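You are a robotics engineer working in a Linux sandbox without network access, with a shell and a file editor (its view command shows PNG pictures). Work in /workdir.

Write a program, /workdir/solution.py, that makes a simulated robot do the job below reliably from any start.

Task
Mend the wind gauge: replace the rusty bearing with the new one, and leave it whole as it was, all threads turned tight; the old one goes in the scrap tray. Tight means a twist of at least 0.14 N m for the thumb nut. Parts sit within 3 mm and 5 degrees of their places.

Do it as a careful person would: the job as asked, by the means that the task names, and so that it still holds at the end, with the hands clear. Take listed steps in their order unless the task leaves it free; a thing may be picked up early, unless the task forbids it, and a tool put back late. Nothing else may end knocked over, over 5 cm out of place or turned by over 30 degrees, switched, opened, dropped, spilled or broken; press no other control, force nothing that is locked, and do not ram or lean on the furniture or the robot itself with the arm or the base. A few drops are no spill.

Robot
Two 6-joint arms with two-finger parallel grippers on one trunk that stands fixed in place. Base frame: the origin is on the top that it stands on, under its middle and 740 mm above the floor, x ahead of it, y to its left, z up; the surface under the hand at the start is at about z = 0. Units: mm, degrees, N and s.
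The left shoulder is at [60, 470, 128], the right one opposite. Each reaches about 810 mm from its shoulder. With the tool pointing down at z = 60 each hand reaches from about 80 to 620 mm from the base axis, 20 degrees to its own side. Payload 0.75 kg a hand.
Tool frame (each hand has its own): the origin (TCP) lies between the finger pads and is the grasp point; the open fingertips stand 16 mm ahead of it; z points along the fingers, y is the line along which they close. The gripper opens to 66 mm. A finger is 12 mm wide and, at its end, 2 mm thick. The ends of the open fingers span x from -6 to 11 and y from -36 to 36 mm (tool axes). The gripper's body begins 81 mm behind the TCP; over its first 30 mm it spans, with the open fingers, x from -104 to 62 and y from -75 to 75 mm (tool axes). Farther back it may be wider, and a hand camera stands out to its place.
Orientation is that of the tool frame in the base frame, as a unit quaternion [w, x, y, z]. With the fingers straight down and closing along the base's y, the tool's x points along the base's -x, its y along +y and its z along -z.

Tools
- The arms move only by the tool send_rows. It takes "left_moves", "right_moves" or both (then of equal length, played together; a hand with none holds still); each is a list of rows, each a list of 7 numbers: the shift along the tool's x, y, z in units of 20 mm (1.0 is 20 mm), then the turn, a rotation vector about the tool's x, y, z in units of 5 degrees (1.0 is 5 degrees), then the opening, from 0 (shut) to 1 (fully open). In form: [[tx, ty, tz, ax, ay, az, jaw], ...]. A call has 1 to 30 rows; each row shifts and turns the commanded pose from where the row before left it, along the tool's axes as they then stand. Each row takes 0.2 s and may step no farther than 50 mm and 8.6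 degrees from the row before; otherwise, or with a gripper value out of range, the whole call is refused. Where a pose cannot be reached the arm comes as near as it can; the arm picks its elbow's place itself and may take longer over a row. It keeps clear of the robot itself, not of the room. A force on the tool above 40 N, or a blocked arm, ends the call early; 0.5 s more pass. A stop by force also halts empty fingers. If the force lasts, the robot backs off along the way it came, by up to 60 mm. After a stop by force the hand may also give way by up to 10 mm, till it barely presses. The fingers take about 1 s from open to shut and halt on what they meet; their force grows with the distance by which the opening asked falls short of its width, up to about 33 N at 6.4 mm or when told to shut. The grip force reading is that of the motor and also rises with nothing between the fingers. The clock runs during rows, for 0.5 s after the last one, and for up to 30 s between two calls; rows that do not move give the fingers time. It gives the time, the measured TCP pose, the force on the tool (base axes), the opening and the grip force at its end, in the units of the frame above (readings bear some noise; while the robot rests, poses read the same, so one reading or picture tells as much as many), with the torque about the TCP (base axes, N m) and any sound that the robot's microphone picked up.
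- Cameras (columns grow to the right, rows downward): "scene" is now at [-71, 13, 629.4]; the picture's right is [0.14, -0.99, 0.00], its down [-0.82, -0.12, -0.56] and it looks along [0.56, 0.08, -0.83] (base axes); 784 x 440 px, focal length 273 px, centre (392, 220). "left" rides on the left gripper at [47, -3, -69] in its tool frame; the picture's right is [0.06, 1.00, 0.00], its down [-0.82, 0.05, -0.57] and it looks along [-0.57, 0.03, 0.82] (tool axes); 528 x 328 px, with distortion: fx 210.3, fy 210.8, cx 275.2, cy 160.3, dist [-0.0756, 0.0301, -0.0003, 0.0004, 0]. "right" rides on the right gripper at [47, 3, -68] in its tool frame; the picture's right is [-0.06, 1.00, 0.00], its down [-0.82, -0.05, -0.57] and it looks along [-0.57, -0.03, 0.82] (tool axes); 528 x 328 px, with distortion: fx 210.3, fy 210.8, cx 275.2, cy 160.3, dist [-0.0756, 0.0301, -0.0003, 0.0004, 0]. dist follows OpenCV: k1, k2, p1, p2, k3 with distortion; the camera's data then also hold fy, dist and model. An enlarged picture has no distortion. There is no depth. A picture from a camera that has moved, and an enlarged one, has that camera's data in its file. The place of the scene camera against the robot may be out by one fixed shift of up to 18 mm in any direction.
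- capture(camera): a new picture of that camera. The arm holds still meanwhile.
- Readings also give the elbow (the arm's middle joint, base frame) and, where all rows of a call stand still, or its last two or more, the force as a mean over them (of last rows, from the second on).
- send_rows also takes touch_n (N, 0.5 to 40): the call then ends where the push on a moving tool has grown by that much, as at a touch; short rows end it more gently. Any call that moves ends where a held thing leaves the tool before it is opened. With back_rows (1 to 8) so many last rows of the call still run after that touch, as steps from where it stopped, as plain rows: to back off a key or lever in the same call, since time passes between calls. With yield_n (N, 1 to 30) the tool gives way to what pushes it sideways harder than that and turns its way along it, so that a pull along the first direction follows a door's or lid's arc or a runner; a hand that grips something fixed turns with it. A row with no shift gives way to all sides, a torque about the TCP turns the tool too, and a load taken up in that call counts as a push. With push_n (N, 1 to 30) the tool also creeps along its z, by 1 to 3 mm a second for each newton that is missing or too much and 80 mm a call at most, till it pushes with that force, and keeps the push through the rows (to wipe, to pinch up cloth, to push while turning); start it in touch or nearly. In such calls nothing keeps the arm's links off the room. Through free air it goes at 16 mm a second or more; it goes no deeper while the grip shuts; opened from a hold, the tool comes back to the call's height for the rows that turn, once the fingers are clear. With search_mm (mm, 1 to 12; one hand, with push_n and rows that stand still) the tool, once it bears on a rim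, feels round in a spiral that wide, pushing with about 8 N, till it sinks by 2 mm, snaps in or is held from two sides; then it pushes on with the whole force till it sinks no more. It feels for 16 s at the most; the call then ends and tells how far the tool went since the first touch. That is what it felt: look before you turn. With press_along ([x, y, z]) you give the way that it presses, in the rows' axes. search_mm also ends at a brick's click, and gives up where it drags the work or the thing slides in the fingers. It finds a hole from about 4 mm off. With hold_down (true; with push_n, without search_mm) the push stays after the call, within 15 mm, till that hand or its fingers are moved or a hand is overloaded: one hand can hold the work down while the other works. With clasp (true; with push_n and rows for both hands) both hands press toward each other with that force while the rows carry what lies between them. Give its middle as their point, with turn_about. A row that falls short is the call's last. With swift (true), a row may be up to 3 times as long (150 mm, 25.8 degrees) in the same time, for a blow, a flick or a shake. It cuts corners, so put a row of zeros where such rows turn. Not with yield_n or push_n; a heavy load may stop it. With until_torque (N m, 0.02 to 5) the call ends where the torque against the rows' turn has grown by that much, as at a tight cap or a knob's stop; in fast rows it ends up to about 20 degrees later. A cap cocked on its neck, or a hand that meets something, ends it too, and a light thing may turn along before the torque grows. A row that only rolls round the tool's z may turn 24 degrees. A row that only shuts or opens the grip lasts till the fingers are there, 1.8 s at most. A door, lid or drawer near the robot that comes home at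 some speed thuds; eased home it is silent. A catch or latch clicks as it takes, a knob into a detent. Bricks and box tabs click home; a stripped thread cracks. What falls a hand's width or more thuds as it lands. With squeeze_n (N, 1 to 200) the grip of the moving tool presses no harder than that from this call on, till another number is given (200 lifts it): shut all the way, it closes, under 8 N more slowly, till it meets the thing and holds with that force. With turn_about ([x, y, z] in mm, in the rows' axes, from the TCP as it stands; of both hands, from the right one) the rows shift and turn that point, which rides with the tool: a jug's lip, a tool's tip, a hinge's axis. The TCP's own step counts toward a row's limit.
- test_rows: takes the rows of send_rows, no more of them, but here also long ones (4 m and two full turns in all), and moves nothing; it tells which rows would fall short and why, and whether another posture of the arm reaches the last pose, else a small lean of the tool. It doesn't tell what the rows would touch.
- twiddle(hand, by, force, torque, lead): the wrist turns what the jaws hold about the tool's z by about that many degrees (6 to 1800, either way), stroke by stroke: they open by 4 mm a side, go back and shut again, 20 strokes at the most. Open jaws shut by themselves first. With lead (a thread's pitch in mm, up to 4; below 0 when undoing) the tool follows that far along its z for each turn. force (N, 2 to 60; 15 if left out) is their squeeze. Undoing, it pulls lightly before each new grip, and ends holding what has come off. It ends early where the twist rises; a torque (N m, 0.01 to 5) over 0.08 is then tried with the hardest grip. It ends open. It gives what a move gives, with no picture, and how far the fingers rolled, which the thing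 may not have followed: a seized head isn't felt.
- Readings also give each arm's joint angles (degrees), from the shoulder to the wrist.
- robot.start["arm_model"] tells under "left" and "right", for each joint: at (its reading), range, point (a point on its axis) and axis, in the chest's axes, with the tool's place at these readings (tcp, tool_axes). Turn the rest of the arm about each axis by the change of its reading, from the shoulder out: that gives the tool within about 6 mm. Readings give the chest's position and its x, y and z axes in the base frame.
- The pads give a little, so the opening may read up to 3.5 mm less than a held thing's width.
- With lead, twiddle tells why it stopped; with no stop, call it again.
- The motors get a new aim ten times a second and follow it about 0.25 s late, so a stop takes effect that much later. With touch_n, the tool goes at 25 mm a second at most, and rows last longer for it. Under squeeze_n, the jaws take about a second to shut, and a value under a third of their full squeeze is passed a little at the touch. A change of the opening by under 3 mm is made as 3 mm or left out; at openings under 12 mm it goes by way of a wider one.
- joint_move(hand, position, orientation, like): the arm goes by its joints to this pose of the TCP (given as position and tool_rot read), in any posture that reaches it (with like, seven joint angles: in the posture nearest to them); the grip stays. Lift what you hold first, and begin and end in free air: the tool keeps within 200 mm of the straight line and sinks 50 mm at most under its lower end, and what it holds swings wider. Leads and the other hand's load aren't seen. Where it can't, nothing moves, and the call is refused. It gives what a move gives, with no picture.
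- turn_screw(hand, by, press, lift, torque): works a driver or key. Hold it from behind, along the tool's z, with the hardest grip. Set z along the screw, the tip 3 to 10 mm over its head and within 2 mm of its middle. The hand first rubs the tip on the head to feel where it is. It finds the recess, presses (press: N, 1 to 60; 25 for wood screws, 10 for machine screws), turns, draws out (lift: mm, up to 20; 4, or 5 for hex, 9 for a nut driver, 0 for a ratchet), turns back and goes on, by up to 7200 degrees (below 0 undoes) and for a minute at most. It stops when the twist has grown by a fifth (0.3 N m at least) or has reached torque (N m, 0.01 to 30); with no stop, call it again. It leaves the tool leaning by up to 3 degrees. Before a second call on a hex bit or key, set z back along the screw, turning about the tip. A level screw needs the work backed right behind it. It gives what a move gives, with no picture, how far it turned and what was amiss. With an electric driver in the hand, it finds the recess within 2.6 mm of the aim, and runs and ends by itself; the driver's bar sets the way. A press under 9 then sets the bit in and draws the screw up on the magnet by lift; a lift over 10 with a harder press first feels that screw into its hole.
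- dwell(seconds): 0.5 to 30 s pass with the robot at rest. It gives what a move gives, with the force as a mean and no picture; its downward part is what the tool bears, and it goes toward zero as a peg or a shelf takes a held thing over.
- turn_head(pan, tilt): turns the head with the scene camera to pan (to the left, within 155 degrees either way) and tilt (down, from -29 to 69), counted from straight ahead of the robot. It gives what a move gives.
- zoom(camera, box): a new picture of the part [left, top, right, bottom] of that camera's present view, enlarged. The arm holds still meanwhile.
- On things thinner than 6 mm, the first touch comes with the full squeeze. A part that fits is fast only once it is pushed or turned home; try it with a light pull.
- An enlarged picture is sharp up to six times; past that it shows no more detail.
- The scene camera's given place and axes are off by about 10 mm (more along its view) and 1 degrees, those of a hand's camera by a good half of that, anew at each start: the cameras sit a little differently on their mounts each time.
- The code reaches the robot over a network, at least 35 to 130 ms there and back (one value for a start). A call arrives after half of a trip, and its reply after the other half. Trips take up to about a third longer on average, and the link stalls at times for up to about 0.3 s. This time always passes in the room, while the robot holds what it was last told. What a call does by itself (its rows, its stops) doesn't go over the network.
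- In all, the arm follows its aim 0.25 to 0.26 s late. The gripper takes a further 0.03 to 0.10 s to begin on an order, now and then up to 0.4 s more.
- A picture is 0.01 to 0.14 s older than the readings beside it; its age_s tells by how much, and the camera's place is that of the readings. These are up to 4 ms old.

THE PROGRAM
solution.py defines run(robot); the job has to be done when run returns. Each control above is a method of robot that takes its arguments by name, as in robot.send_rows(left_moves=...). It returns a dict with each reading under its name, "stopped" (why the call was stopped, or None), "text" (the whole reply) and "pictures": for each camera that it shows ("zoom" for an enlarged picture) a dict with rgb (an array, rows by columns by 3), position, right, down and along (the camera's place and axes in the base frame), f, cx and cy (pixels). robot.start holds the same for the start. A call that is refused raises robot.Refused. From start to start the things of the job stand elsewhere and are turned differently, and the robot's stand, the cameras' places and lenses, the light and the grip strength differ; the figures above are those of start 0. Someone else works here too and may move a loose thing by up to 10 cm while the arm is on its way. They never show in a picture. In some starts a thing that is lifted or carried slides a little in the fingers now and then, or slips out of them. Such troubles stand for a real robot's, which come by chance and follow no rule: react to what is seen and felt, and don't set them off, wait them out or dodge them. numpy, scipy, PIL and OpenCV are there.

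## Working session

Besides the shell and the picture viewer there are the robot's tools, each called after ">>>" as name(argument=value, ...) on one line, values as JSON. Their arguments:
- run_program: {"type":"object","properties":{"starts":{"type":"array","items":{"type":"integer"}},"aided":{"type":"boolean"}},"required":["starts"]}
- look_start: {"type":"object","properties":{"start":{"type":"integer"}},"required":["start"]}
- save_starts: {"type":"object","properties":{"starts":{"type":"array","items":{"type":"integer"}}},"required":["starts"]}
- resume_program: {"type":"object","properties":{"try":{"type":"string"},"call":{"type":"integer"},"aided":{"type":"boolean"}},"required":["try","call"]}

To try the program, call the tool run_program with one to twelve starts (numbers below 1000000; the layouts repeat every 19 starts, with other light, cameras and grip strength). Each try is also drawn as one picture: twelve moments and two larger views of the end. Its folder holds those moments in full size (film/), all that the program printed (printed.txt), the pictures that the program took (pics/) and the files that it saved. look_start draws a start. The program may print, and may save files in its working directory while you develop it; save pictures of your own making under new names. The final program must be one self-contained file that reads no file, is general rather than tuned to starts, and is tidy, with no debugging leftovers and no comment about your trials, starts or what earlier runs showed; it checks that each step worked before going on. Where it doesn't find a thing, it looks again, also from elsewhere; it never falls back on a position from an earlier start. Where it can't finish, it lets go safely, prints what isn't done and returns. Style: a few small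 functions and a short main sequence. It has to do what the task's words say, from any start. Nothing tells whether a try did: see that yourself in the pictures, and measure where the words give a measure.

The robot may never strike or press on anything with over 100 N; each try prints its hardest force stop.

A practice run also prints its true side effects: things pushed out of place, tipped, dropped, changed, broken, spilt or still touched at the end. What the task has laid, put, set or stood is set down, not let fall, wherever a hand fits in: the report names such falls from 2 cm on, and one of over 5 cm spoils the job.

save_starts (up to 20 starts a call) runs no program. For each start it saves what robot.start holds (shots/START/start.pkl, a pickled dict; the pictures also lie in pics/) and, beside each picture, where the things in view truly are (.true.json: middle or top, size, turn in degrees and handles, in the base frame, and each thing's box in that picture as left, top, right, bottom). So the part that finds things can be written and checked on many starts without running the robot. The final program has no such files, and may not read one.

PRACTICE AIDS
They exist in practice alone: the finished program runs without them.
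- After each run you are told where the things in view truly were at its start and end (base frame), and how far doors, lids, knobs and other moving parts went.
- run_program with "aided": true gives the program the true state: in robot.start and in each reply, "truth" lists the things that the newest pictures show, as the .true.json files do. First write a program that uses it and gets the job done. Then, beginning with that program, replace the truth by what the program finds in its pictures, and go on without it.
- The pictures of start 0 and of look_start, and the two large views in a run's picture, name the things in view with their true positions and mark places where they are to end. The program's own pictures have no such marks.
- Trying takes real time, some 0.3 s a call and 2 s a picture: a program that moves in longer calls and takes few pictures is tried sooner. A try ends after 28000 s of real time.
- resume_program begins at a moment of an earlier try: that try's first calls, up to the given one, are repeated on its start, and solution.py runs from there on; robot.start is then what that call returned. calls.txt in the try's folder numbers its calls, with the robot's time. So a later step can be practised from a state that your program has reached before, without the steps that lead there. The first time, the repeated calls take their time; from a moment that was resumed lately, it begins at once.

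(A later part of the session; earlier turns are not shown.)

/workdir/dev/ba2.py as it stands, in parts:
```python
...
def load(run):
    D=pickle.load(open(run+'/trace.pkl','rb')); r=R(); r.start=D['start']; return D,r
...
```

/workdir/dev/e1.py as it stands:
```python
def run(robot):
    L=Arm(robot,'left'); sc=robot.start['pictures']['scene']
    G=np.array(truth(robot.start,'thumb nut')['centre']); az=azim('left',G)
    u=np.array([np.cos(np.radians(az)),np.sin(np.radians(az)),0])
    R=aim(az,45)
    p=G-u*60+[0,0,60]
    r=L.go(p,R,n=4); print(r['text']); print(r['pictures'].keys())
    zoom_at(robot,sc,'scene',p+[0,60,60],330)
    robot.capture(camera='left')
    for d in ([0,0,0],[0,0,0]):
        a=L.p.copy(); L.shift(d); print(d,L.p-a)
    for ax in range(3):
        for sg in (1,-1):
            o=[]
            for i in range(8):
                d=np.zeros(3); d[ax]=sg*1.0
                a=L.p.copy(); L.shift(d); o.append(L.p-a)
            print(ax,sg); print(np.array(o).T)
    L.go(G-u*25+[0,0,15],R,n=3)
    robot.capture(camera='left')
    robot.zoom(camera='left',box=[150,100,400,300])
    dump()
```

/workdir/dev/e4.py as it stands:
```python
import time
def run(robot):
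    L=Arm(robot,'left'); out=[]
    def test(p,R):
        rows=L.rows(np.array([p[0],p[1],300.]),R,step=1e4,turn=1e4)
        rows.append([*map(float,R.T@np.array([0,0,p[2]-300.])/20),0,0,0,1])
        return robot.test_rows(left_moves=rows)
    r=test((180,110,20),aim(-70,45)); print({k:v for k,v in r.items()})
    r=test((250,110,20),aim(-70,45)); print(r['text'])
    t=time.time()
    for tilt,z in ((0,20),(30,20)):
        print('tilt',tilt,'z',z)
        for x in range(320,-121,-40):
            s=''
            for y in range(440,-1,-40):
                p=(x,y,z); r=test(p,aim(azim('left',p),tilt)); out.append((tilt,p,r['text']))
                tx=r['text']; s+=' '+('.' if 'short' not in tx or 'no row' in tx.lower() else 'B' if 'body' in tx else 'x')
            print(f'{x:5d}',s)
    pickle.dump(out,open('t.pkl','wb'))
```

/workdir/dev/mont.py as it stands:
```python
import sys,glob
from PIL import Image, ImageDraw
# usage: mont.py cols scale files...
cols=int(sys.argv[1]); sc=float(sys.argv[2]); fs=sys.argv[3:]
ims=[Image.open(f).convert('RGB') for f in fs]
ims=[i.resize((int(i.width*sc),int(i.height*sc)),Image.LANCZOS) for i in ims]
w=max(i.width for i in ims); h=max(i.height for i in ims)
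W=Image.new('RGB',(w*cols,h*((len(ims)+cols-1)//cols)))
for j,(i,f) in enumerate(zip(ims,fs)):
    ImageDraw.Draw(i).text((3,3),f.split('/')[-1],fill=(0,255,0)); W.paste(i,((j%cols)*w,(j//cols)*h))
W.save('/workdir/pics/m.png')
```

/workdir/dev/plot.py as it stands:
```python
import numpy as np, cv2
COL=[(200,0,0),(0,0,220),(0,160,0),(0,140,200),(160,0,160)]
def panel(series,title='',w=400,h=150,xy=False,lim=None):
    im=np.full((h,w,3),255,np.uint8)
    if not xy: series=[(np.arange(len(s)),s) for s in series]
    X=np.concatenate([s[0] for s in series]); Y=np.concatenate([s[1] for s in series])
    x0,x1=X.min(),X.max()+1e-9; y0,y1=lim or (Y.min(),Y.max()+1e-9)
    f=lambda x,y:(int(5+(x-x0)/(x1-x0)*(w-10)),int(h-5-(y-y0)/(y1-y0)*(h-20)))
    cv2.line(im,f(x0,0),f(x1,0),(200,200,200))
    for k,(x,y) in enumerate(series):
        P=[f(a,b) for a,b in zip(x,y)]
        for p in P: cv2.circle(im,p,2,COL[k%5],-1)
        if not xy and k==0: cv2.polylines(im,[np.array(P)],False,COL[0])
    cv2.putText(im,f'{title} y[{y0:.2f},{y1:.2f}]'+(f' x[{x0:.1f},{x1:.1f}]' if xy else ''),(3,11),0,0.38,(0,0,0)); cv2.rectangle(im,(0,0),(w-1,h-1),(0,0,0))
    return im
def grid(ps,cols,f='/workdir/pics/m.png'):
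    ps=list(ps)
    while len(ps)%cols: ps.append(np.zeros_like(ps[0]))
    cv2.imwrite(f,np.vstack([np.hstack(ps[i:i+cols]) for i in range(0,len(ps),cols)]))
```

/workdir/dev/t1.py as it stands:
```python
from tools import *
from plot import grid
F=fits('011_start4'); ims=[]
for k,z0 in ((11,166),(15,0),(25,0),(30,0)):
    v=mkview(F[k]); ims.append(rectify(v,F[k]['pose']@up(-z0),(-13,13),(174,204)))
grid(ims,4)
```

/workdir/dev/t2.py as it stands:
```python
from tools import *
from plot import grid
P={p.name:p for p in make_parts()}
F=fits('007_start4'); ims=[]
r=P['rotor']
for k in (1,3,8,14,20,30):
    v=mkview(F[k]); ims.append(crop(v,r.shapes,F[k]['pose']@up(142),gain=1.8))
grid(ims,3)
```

View /workdir/pics/m.png

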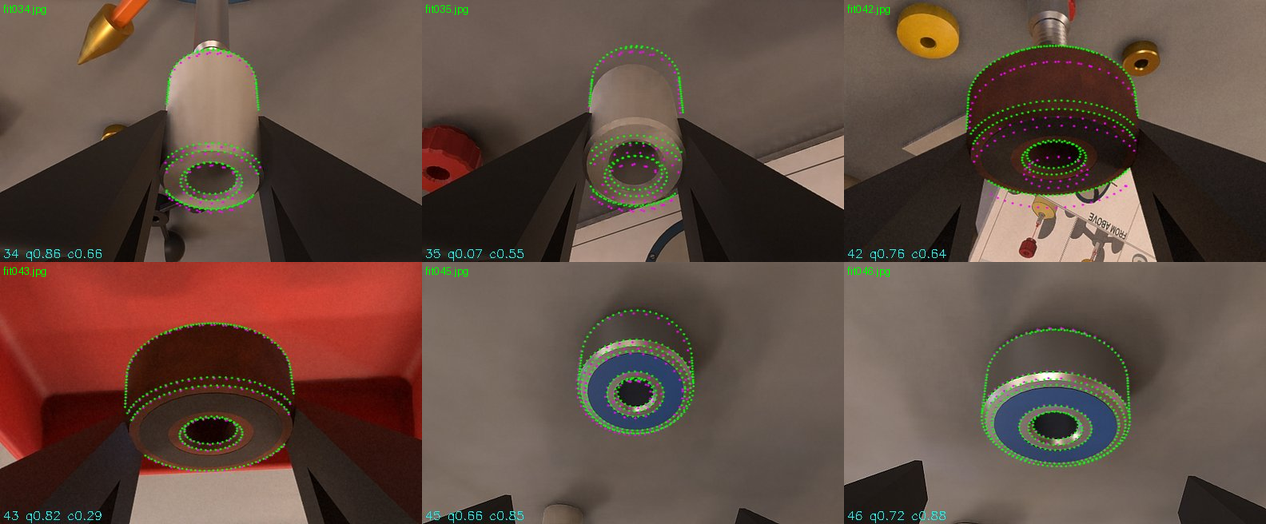

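```bash
cd /workdir && grep -l test_rows dev/*.py; grep -h -A12 "test_rows" dev/e1.py dev/t1.py dev/t2.py 2>/dev/null | head -50; ls runs/002_start0 runs/003_start4; head -c 2500 runs/003_start4/printed.txt; head -c 1500 runs/002_start0/printed.txt
```

```text
dev/e4.py
dev/hooks.py
runs/002_start0:
calls.txt
film
film.png
pics
printed.txt
solution.py

runs/003_start4:
calls.txt
film
film.png
log.pkl
pics
printed.txt
solution.py
 err [ 2.37  0.45 -1.4 ] [ 0.39 -0.05  0.19] f [ 4.4 -7.   3.5] t 3.6
 err [ 0.27 -0.65 -0.5 ] [ 0.18 -0.22  0.14] f [ 5.4 -4.   1.8] t 4.4
 err [-2.43 -0.85  1.2 ] [-0.31  0.13 -0.26] f [ 2.3 -6.9  2.6] t 5.2
 err [-2.03 -0.45  1.  ] [-0.1  -0.21 -0.54] f [ 1.  -3.3  2.8] t 6.0
time_s: 6.0
left_position: [243.1, 161.0, 253.0]
left_tool_rot: [0.334, 0.459, 0.801, -0.19]
left_contact_force: [1.0, -3.3, 2.8]
left_wrist_torque: [0.04, 0.09, 0.03]
left_opening: 66.0
left_gripper_force: 0.0
left_joint angles: [59.3, -26.6, 0.0, 122.2, 0.1, 39.3, -0.4]
left_elbow: [19.0, 540.0, 423.0]
right_position: [300.4, -469.9, 324.3]
right_tool_rot: [-0.008, 0.003, 1.0, 0.0]
right_contact_force: [0.8, -0.3, 0.3]
right_wrist_torque: [0.05, 0.08, 0.02]
right_opening: 66.0
right_gripper_force: 0.2
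right_joint angles: [0.0, -19.0, 0.0, 91.0, 0.0, 109.0, 0.2]
right_elbow: [18.0, -469.9, 430.8]
left joints allow a turn about the tool's z of: [170.0, -170.0]
chest position: [-0.2, -0.1, 128.0]
chest axes: [[1.0, 0.0, 0.0], [0.0, 1.0, 0.0], [0.0, 0.0, 1.0]]
head pan, tilt: [-6.1, 54.0]
dict_keys([])
[0, 0, 0] [ 0.   0.1 -0.1]
[0, 0, 0] [ 0.   0.  -0.1]
0 1
[[ 0.1  0.9  1.4  0.4  1.2  0.9  0.4  0.4]
 [ 0.2  0.4  1.  -0.2  0.6  0.3 -0.3  0. ]
 [-0.2  0.2  0.   0.3 -0.8 -0.2 -1.  -0.4]]
0 -1
[[ 0.3  0.4  0.5  0.   0.1 -0.3 -1.2 -0.4]
 [ 0.1  0.2  0.3  0.6  0.  -0.1 -0.2  0. ]
 [-0.2  0.1 -0.2 -0.4  0.   0.   0.4  1. ]]
1 1
[[-0.1 -0.7 -0.3 -0.8 -0.6 -0.9  0.  -0.3]
 [ 0.   0.8  0.2  0.9  0.2  0.9  0.1  1.1]
 [-0.1  0.4  0.2  0.2  0.  -0.1 -0.1  0.1]]
1 -1
[[ 0.   0.3  0.2  1.  -0.7  0.4  0.3 -0.5]
 [ 0.1  0.2  0.1  0.5 -0.6 -0.5 -0.3 -0.8]
 [-0.1 -0.1 -0.1 -0.2 -0.3 -0.6 -0.7 -1.1]]
2 1
[[-0.5  0.1  0.   0.  -0.1 -0.1  0.1 -0.2]
 [-0.5 -0.1 -0.2  0.1  0.1  0.  -0.1  0.2]
 [-0.2  1.3  0.3  0.9  0.1  1.1  0.9  0.5]]
2 -1
[[ 0.  -0.1  0.2 -0.1  0.8  0.2  0.1  0. ]
 [-0.2 -0.6 -0.3 -0.2 -0.7 -0.5 -0.3  0.1]
 [ 0.3  0.4  0.3  0.5  0.7  0.5 -0.2 -0.2]]
 err [0.16 0.16 0.3 ] [-0.32 -0.06  0.19] f [ 1.3 -0.9  4.1] t 47.9
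 err [-1.14  0.66 -3.2 ] [ 0.31  0.36 -0.09] f [-2.4  1.5  1. ] t 48.7
 err [-1.64  0.56 -3.4 ] [ 0.59  0.28 -0.49] f [-3.7  3.8 -2. ] t 49.5
{'position': array([-71. ,  13. , 629.4]), 'right': array([ 0.1441, -0.9896,  0.    ]), 'down': array([-0.8179, -0.1191, -0.5629]), 'along': array([ 0.5571,  0.0811, -0.8265]), 'f': 1599.7, 'cx': 1324.8, 'cy': 968.0, 'age_s': 0.024, 'rgb': (440, 784, 3)}
{'position': array([-71. ,  13. , 629.4]), 'right': array([ 0.1441, -0.9896,  0.    ]), 'down': array([-0.8179, -0.1191, -0.5629]), 'along': array([ 0.5571,  0.0811, -0.8265]), 'f': 1599.7, 'cx': 843.7, 'cy': 968.0, 'age_s': 0.038, 'rgb': (440, 784, 3)}
{'position': array([-71. ,  13. , 629.4]), 'right': array([ 0.1441, -0.9896,  0.    ]), 'down': array([-0.8179, -0.1191, -0.5629]), 'along': array([ 0.5571,  0.0811, -0.8265]), 'f': 1599.7, 'cx': 1283.7, 'cy': 616.0, 'age_s': 0.041, 'rgb': (440, 784, 3)}
{'position': array([-71. ,  13. , 629.4]), 'right': array([ 0.1441, -0.9896,  0.    ]), 'down': array([-0.8179, -0.1191, -0.5629]), 'along': array([ 0.5571,  0.0811, -0.8265]), 'f': 1599.7, 'cx': 843.7, 'cy': 645.3, 'age_s': 0.021, 'rgb': (440, 784, 3)}
{'position': array([-71. ,  13. , 629.4]), 'right': array([ 0.1441, -0.9896,  0.    ]), 'down': array([-0.8179, -0.1191, -0.5629]), 'along': array([ 0.5571,  0.0811, -0.8265]), 'f': 1090.7, 'cx': 520.0, 'cy': 240.0, 'age_s': 0.045, 'rgb': (440, 784, 3)}
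{'position': array([-71. ,  13. , 629.4]), 'right': array([ 0.1441, -0.9896,  0.    ]), 'down': array([-0.8179, -0.1191, -0.5629]), 'along': array([ 0.5571,  0.0811, -0.8265]), 'f': 3749.4, 'cx': 2035.1, 'cy': -1141.2, 'age_s': 
```

```bash
cd /workdir && grep -B3 -A25 test_rows dev/e4.py | head -70; grep -l test_rows runs/*/calls.txt; for f in $(grep -l test_rows runs/*/calls.txt); do d=$(dirname $f); head -c 1800 $d/printed.txt; done; python3 -c "
import pickle
L=pickle.load(open('dev/layouts.pkl','rb')); print(type(L)); 
for k in (L if isinstance(L,dict) else range(len(L))): print(k,L[k])" | cut -c1-220; cat dev/sim_plan.py
```

```text
    def test(p,R):
        rows=L.rows(np.array([p[0],p[1],300.]),R,step=1e4,turn=1e4)
        rows.append([*map(float,R.T@np.array([0,0,p[2]-300.])/20),0,0,0,1])
        return robot.test_rows(left_moves=rows)
    r=test((180,110,20),aim(-70,45)); print({k:v for k,v in r.items()})
    r=test((250,110,20),aim(-70,45)); print(r['text'])
    t=time.time()
    for tilt,z in ((0,20),(30,20)):
        print('tilt',tilt,'z',z)
        for x in range(320,-121,-40):
            s=''
            for y in range(440,-1,-40):
                p=(x,y,z); r=test(p,aim(azim('left',p),tilt)); out.append((tilt,p,r['text']))
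                tx=r['text']; s+=' '+('.' if 'short' not in tx or 'no row' in tx.lower() else 'B' if 'body' in tx else 'x')
            print(f'{x:5d}',s)
    pickle.dump(out,open('t.pkl','wb'))
runs/006_start16/calls.txt
{'stopped': None, 'text': "left hand would fall short: row 2 (row 2: the arm can't take that pose from this posture; short by 66.0 mm and 0.0 degrees; another posture of the arm reaches the last pose)", 'left hand would fall short': "row 2 (row 2: the arm can't take that pose from this posture; short by 66.0 mm and 0.0 degrees; another posture of the arm reaches the last pose)", 'pictures': {}}
every row is in reach
tilt 0 z 20
  320  . . . . . . . . . . x x
  280  . . . . . . . . . . x x
  240  . . . . . . . . . . . x
  200  . . . . . . . . . . . x
  160  B B . . . . . . . . B B
  120  B B B . . . B B B B B B
   80  B B B B B B B B B B B B
   40  B B B B B B B B B B B B
    0  B B B B B B B B B B B B
  -40  B B B B B B B B B B B B
  -80  B B B B B B B B B B B B
 -120  B B B B B B B B B B B B
tilt 30 z 20
  320  . . . . . . . . . . . .
  280  . . . . . . . . . . . .
  240  B B . . . . . . . . . .
  200  B B B B . . . . . . . .
  160  B B B B . . . . . . B B
  120  x x B B B . B B B B B B
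   80  x x B B B B B B B B B B
   40  x x x B B B B B B B B B
    0  x x B B B B B B B B B B
  -40  x x B B B B B B B B B B
  -80  x x B B B B B B B B B B
 -120  x x x B B B B B B B B B
<class 'dict'>
0 {'G': array([276., 160.]), 'b': [34.0, 307.0, 7.0], 'leaf': {'name': 'leaflet', 'centre': [520.0, 423.0, 133.0], 'size': [420.0, 193.0, 265.0], 'yaw': -75.0, 'tilt': 0, 'foot_top_z': [0.0, 265.0], 'box': [133, 93, 371,
1 {'G': array([226.,  60.]), 'b': [261.0, 274.0, 7.0], 'leaf': None, 'tray': array([ 176., -270.])}
2 {'G': array([226., 160.]), 'b': [75.0, 272.0, 7.0], 'leaf': {'name': 'leaflet', 'centre': [485.0, 425.0, 133.0], 'size': [420.0, 193.0, 265.0], 'yaw': -81.0, 'tilt': 0, 'foot_top_z': [0.0, 265.0], 'box': [224, 83, 495,
3 {'G': array([226., 110.]), 'b': [196.0, 348.0, 7.0], 'leaf': {'name': 'leaflet', 'centre': [413.0, 414.0, 133.0], 'size': [420.0, 193.0, 265.0], 'yaw': -90.0, 'tilt': 0, 'foot_top_z': [0.0, 265.0], 'box': [191, 84, 473
4 {'G': array([276., 110.]), 'b': [185.0, 314.0, 7.0], 'leaf': {'name': 'leaflet', 'centre': [478.0, 513.0, 133.0], 'size': [420.0, 193.0, 265.0], 'yaw': -87.0, 'tilt': 0, 'foot_top_z': [0.0, 265.0], 'box': [275, 111, 54
5 {'G': array([226.,  60.]), 'b': [57.0, 278.0, 7.0], 'leaf': {'name': 'leaflet', 'centre': [392.0, 515.0, 133.0], 'size': [420.0, 193.0, 265.0], 'yaw': -93.0, 'tilt': 0, 'foot_top_z': [0.0, 265.0], 'box': [306, 58, 555,
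6 {'G': array([226., 160.]), 'b': [394.0, 121.0, 7.0], 'leaf': {'name': 'leaflet', 'centre': [505.0, 444.0, 133.0], 'size': [420.0, 193.0, 265.0], 'yaw': -86.0, 'tilt': 0, 'foot_top_z': [0.0, 265.0], 'box': [237, 100, 49
7 {'G': array([226.,  60.]), 'b': [169.0, 380.0, 7.0], 'leaf': {'name': 'leaflet', 'centre': [419.0, 496.0, 133.0], 'size': [420.0, 193.0, 265.0], 'yaw': -80.0, 'tilt': 0, 'foot_top_z': [0.0, 265.0], 'box': [298, 54, 555
8 {'G': array([276., 110.]), 'b': [198.0, 399.0, 7.0], 'leaf': {'name': 'leaflet', 'centre': [470.0, 488.0, 133.0], 'size': [420.0, 193.0, 265.0], 'yaw': -93.0, 'tilt': 0, 'foot_top_z': [0.0, 265.0], 'box': [242, 80, 507
9 {'G': array([326., -40.]), 'b': [142.0, 289.0, 7.0], 'leaf': {'name': 'leaflet', 'centre': [510.0, 403.0, 133.0], 'size': [420.0, 193.0, 265.0], 'yaw': -81.0, 'tilt': 0, 'foot_top_z': [0.0, 265.0], 'box': [80, 109, 365
10 {'G': array([226.,  60.]), 'b': [294.0, 202.0, 7.0], 'leaf': None, 'tray': array([ 176., -270.])}
11 {'G': array([226., 110.]), 'b': [233.0, 248.0, 7.0], 'leaf': {'name': 'leaflet', 'centre': [436.0, 494.0, 133.0], 'size': [420.0, 193.0, 265.0], 'yaw': -79.0, 'tilt': 0, 'foot_top_z': [0.0, 265.0], 'box': [261, 64, 55
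12 {'G': array([276., 110.]), 'b': [273.0, 246.0, 7.0], 'leaf': {'name': 'leaflet', 'centre': [420.0, 543.0, 133.0], 'size': [420.0, 193.0, 265.0], 'yaw': -86.0, 'tilt': 0, 'foot_top_z': [0.0, 265.0], 'box': [315, 68, 55
13 {'G': array([276., 160.]), 'b': [165.0, 363.0, 7.0], 'leaf': {'name': 'leaflet', 'centre': [505.0, 485.0, 133.0], 'size': [420.0, 193.0, 265.0], 'yaw': -76.0, 'tilt': 0, 'foot_top_z': [0.0, 265.0], 'box': [247, 108, 5
14 {'G': array([326.,  60.]), 'b': [103.0, 301.0, 7.0], 'leaf': None, 'tray': array([ 276., -270.])}
15 {'G': array([276., 110.]), 'b': [139.0, 344.0, 7.0], 'leaf': {'name': 'leaflet', 'centre': [515.0, 467.0, 133.0], 'size': [420.0, 193.0, 265.0], 'yaw': -79.0, 'tilt': 0, 'foot_top_z': [0.0, 265.0], 'box': [222, 113, 4
16 {'G': array([226.,  10.]), 'b': [129.0, 256.0, 7.0], 'leaf': {'name': 'leaflet', 'centre': [440.0, 367.0, 133.0], 'size': [420.0, 193.0, 265.0], 'yaw': -94.0, 'tilt': 0, 'foot_top_z': [0.0, 265.0], 'box': [21, 68, 345
17 {'G': array([276., 110.]), 'b': [181.0, 255.0, 7.0], 'leaf': {'name': 'leaflet', 'centre': [506.0, 390.0, 133.0], 'size': [420.0, 193.0, 265.0], 'yaw': -91.0, 'tilt': 0, 'foot_top_z': [0.0, 265.0], 'box': [240, 111, 4
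18 {'G': array([276., 110.]), 'b': [147.0, 166.0, 7.0], 'leaf': {'name': 'leaflet', 'centre': [498.0, 442.0, 133.0], 'size': [420.0, 193.0, 265.0], 'yaw': -82.0, 'tilt': 0, 'foot_top_z': [0.0, 265.0], 'box': [270, 109, 5
import sys,pickle,time; sys.path.insert(0,'dev')
from main import *
np.set_printoptions(precision=0,suppress=True,linewidth=200)
L=pickle.load(open('dev/layouts.pkl','rb'))
def leafpts(c,yaw):
    u,v=np.meshgrid(np.arange(-210,211,15),np.arange(-96,97,8)); return apply(pose([*c[:2],0])@turn('z',yaw),np.c_[u.ravel(),v.ravel(),265*(1-np.abs(v.ravel())/96.)])
def mk(n):
    class R: pass
    r=R(); r.start=pickle.load(open(f'shots/{n}/start.pkl','rb')); J=Job(r); l=L[n]
    J.base.pose=pose([*l['G'],0])@turn('z',-90); J.tray.pose=pose([*l['tray'],0])@turn('z',-90)
    for p in J.stack: p.pose=J.seat(p)
    J.parts[0].pose=pose([*l['b'][:2],0])
    if l['leaf']: J.fixtures.append(leafpts(l['leaf']['centre'],l['leaf']['yaw']))
    return J
def show(J,p,goal):
    t=time.time(); a,g,to=J.plan(p,goal); T=p.pose@g; U=to@g
    print(f'  {p.name:13s} {a.side[0]} tilt {180-lean(g):.0f} rel {heading(-g[:2,0]):.0f} yaw {heading(-T[:2,0]):.0f}>{heading(-U[:2,0]):.0f} to',to[:3,3],'q',a.joints(T),a.joints(U),f'{time.time()-t:.1f}s'); p.pose=to
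    if p in J.stack: J.stack.remove(p)
    if J.on_mast(to): J.stack.append(p)
    return goal is None or norm((to-goal)[:3,3])<1
if __name__=='__main__':
  for n in map(int,sys.argv[1:]):
    J=mk(n); print(n,L[n]['G'],L[n]['b'])
    try:
        for p in J.parts[:1:-1]: show(J,p,None)
        while not show(J,J.parts[1],J.tray.pose@up(4)): pass
        for p in J.parts[:1]+J.parts[2:]:
            while not show(J,p,J.seat(p)): pass
    except Trouble as e: print('  TROUBLE',e)
```

```bash
cd /workdir && ls shots/6 shots/6/pics; python3 dev/mont.py 2 0.85 shots/6/pics/000_scene.png shots/10/pics/000_scene.png shots/0/pics/000_scene.png shots/9/pics/000_scene.png shots/7/pics/000_scene.png shots/14/pics/000_scene.png; python3 - <<'E'
import pickle
for n in range(19):
    s=pickle.load(open(f'shots/{n}/start.pkl','rb')); p=s['pictures']['scene']
    print(n,s['head pan, tilt'],p['position'],round(p['f'],1),p['rgb'].shape, s['chest position'])
print(s.keys())
E
```

```text
shots/6:
pics
start.pkl

shots/6/pics:
000_left.json
000_left.png
000_left.true.json
000_right.json
000_right.png
000_right.true.json
000_scene.json
000_scene.png
000_scene.true.json
0 [8.3, 55.7] [-71.   13.  629.4] 272.7 (440, 784, 3) [0.1, -0.1, 128.0]
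1 [8.3, 68.8] [-92.8   9.8 611.3] 276.9 (440, 784, 3) [-0.1, 0.0, 127.9]
2 [-7.3, 67.3] [-90.   -9.  613.1] 276.4 (440, 784, 3) [0.0, -0.0, 128.0]
3 [-11.1, 53.7] [-68.6 -17.8 632.7] 275.5 (440, 784, 3) [0.0, -0.0, 127.9]
4 [-6.1, 54.0] [-67.9  -9.8 632.2] 361.1 (440, 784, 3) [-0.2, -0.1, 128.0]
5 [-9.1, 68.8] [-93.  -10.8 611.3] 289.0 (440, 784, 3) [0.0, 0.1, 128.1]
6 [5.8, 58.5] [-74.8   8.6 625.1] 343.6 (440, 784, 3) [-0.1, 0.0, 128.1]
7 [-9.9, 50.0] [-63.2 -16.9 638.8] 267.1 (440, 784, 3) [0.1, -0.0, 127.9]
8 [24.6, 66.3] [-94.2  30.2 614.4] 302.7 (440, 784, 3) [-0.1, -0.0, 127.9]
9 [-6.0, 52.0] [-65.1 -10.1 635.4] 290.0 (440, 784, 3) [-0.1, 0.0, 128.1]
10 [-4.1, 60.3] [-77.5  -6.  622.4] 280.1 (440, 784, 3) [0.0, 0.0, 128.0]
11 [0.8, 60.2] [-77.1   1.2 622.6] 327.3 (440, 784, 3) [0.1, -0.1, 127.9]
12 [-11.9, 49.0] [-62.5 -20.4 640.5] 319.3 (440, 784, 3) [-0.0, 0.0, 128.0]
13 [0.8, 53.2] [-66.3   1.3 633.3] 338.3 (440, 784, 3) [0.1, -0.0, 128.0]
14 [-0.1, 62.2] [-8.050e+01 -2.000e-01  6.197e+02] 322.7 (440, 784, 3) [0.1, -0.2, 127.8]
15 [4.7, 55.1] [-69.3   7.5 630.4] 339.5 (440, 784, 3) [0.0, -0.1, 128.1]
16 [-16.1, 64.7] [-87.7 -20.8 616.4] 323.8 (440, 784, 3) [0.1, -0.0, 128.0]
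17 [-12.6, 65.5] [-88.1 -16.1 615.4] 274.7 (440, 784, 3) [0.2, 0.2, 128.0]
18 [5.2, 51.4] [-64.    8.7 636.4] 340.3 (440, 784, 3) [-0.2, 0.0, 127.9]
dict_keys(['stopped', 'text', 'time_s', 'left_position', 'left_tool_rot', 'left_contact_force', 'left_wrist_torque', 'left_opening', 'left_gripper_force', 'left_joint angles', 'left_elbow', 'right_position', 'right_tool_rot', 'right_contact_force', 'right_wrist_torque', 'right_opening', 'right_gripper_force', 'right_joint angles', 'right_elbow', 'chest position', 'chest axes', 'head pan, tilt', 'pictures', 'arm_model'])
```

View /workdir/pics/m.png

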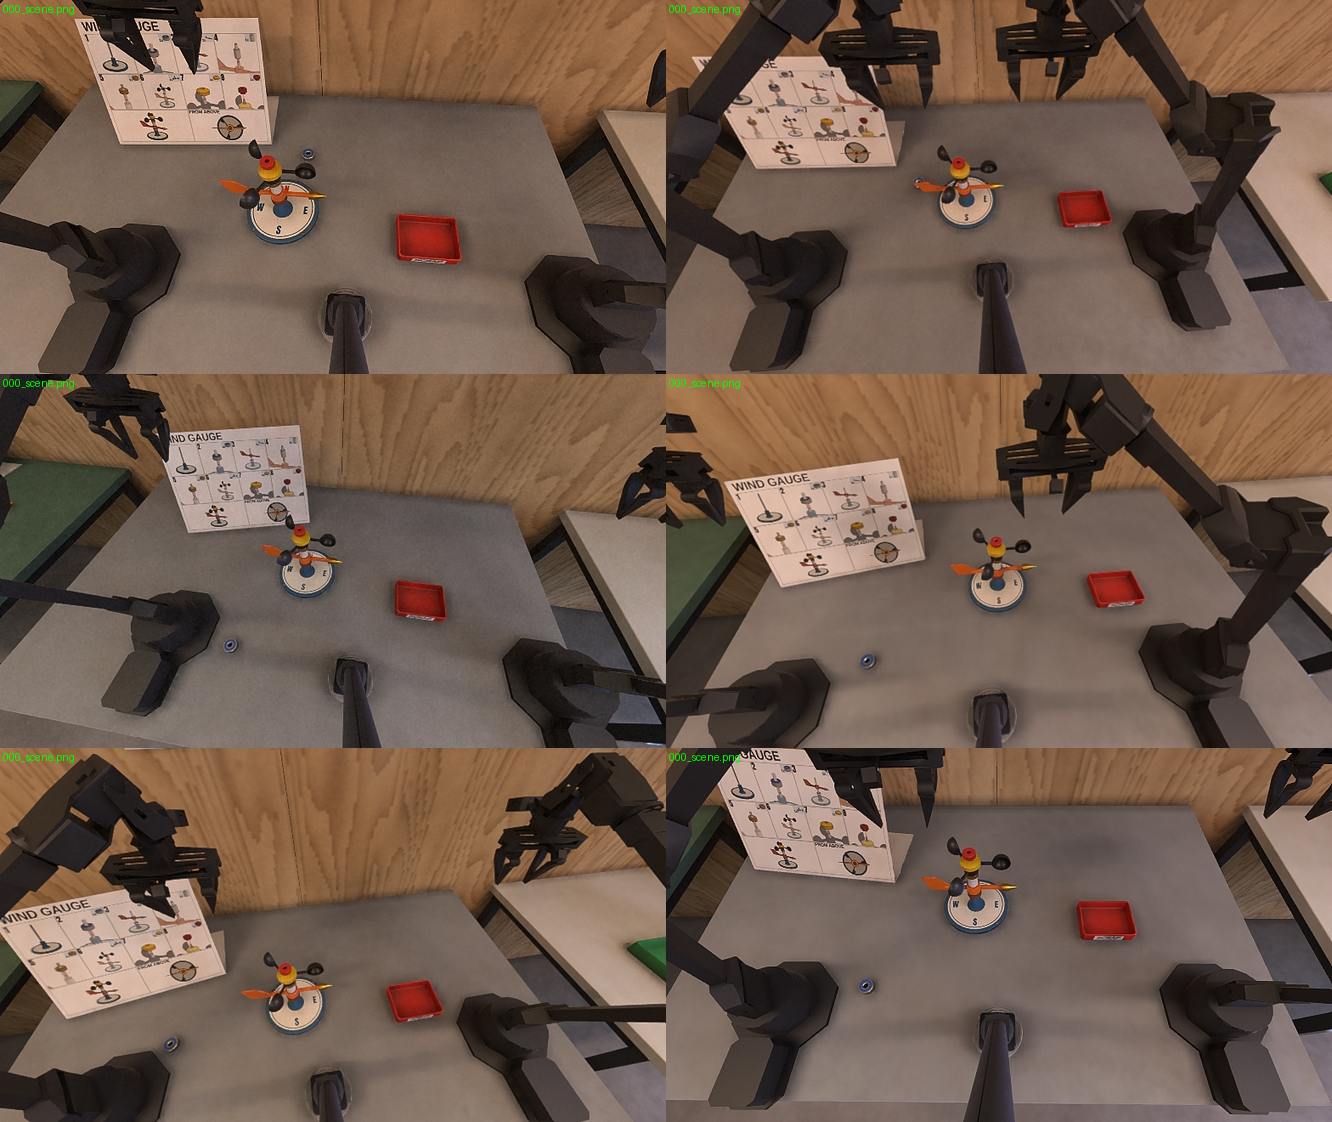

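```bash
cd /workdir && python3 - <<'E'
import pickle
for n in range(19):
    s=pickle.load(open(f'shots/{n}/start.pkl','rb'))
    print(n,[round(v) for v in s['left_position']],[round(v) for v in s['left_joint angles']],[round(v) for v in s['right_position']],[round(v) for v in s['right_joint angles']])
E
ls runs/002_start0/pics; cat dev/tools.py
```

```text
0 [309, 461, 351] [2, -16, 0, 83, 0, 114, 2] [300, -470, 324] [0, -19, 0, 91, 0, 109, 0]
1 [257, 134, 349] [60, 14, 0, 47, 0, 120, 59] [300, -470, 324] [0, -19, 0, 91, 0, 109, 0]
2 [286, 307, 374] [36, -8, 0, 70, 0, 119, 36] [300, -469, 324] [0, -19, 0, 91, 0, 109, 0]
3 [273, 318, 350] [36, -13, 0, 80, 0, 114, 35] [300, -469, 325] [0, -19, 0, 91, 0, 109, 0]
4 [305, 287, 350] [37, -5, 0, 72, 0, 114, 37] [300, -470, 324] [0, -19, 0, 91, 0, 109, 0]
5 [278, 220, 350] [49, 0, 0, 66, 0, 115, 49] [300, -470, 324] [0, -19, 0, 91, 0, 109, 0]
6 [294, 299, 350] [36, -8, 0, 75, 0, 114, 36] [300, -470, 324] [0, -19, 0, 91, 0, 109, 0]
7 [286, 210, 350] [49, 3, 0, 62, 0, 116, 49] [300, -470, 324] [0, -19, 0, 91, 0, 109, 0]
8 [296, 297, 350] [36, -8, 0, 75, 0, 114, 36] [300, -470, 324] [0, -19, 0, 91, 0, 109, 0]
9 [301, 469, 343] [0, -18, 0, 86, 0, 113, 0] [261, -124, 349] [60, 17, 0, 42, 0, 122, 60]
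10 [254, 140, 349] [60, 12, 0, 50, 0, 119, 59] [268, -108, 349] [60, 23, 0, 33, 0, 125, 60]
11 [318, 313, 350] [31, -6, 0, 73, 0, 114, 31] [300, -471, 324] [0, -19, 0, 91, 0, 109, 0]
12 [284, 212, 350] [49, 2, 0, 63, 0, 116, 49] [300, -470, 324] [0, -19, 0, 91, 0, 109, 0]
13 [274, 318, 351] [36, -13, 0, 80, 0, 114, 35] [300, -470, 324] [0, -19, 0, 91, 0, 109, 0]
14 [255, 138, 349] [60, 13, 0, 49, 0, 119, 59] [300, -470, 324] [0, -19, 0, 91, 0, 109, 0]
15 [274, 318, 351] [36, -13, 0, 80, 0, 114, 35] [300, -470, 324] [0, -19, 0, 91, 0, 109, 0]
16 [300, 469, 324] [0, -19, 0, 91, 0, 109, 0] [300, -470, 324] [0, -19, 0, 91, 0, 109, 0]
17 [283, 213, 350] [49, 2, 0, 63, 0, 116, 49] [301, -470, 324] [0, -19, 0, 91, 0, 109, 0]
18 [291, 202, 350] [49, 5, 0, 60, 0, 116, 49] [300, -470, 324] [0, -19, 0, 91, 0, 109, 0]
000_left.json
000_left.png
000_right.json
000_right.png
000_scene.json
000_scene.png
001_zoom.json
001_zoom.png
002_zoom.json
002_zoom.png
003_zoom.json
003_zoom.png
004_zoom.json
004_zoom.png
005_zoom.json
005_zoom.png
006_zoom.json
006_zoom.png
007_left.json
007_left.png
008_zoom.json
008_zoom.png
import sys,pickle,os; sys.path.insert(0,'/workdir/dev')
import main
from main import *
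np.set_printoptions(precision=2,suppress=True,linewidth=200)
def tw(A,B):
    x=twist_between(A,B); return np.r_[x[:3],np.degrees(x[3:])]
def mkview(F,blockers=()):
    rgb=cv2.imdecode(F['png'],1)
    return View(dict(rgb=rgb,f=F['f'],cx=F['centre'][0]+.5,cy=F['centre'][1]+.5),F['camera'],blockers,F['tool'],F['gap'])
def fits(run): return pickle.load(open(f'/workdir/runs/{run}/trace.pkl','rb'))['fits']
def refine(v,shapes,T,S):
    s=main.search; main.search=lambda v,sh,T,S:np.zeros(S.shape[1])
    try: return Fit(v,shapes,T,S)
    finally: main.search=s
def crop(v,shapes,T,pts=None,size=(520,400),gain=1.0,draw=True,pad=10):
    u=v.project(apply(T,pts) if pts is not None else cloud(shapes,T)); u=np.clip(u,0,v.size); lo,hi=u.min(0)-pad,u.max(0)+pad
    k=min(size[0]/(hi-lo)[0],size[1]/(hi-lo)[1]); c=(lo+hi)/2; M=np.array([[k,0,size[0]/2-k*c[0]],[0,k,size[1]/2-k*c[1]]])
    im=cv2.warpAffine(np.clip(255*(v.rgb[:,:,::-1]/255.)**(1/gain),0,255).astype(np.uint8),M,size,flags=cv2.INTER_CUBIC)
    if draw:
        P,_=v.edges(shapes,T,8/k*1.0)
        for p in v.project(P)@M[:,:2].T+M[:,2]: cv2.circle(im,tuple(int(x) for x in np.rint(p*8)),7,(0,255,0),-1,cv2.LINE_AA,3)
    return im
def rectify(v,T,xr,zr,k=14,gain=1.):
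    "picture on the upright plane through T's z axis that faces the camera"
    eye=inv(T)[:3,3]; a=np.array([-eye[1],eye[0],0])/norm(eye[:2])
    x,z=np.meshgrid(np.arange(*xr,1/k),np.arange(zr[1],zr[0],-1/k))
    im=cv2.remap(v.rgb[:,:,::-1].copy(),v.project(apply(T,x[...,None]*a+z[...,None]*[0,0,1])).astype(np.float32),None,cv2.INTER_CUBIC)
    im=(255*(im/255.)**(1/gain)).astype(np.uint8)
    for zz in range(int(zr[0]),int(zr[1]),2): y=int((zr[1]-zz)*k); cv2.line(im,(0,y),(12,y),(0,255,0)); cv2.putText(im,str(zz),(14,y+4),0,0.35,(0,255,0))
    for xx in range(int(xr[0]),int(xr[1])): y=int((xx-xr[0])*k); cv2.line(im,(y,0),(y,12 if xx%5==0 else 5),(0,255,0))
    return im
```

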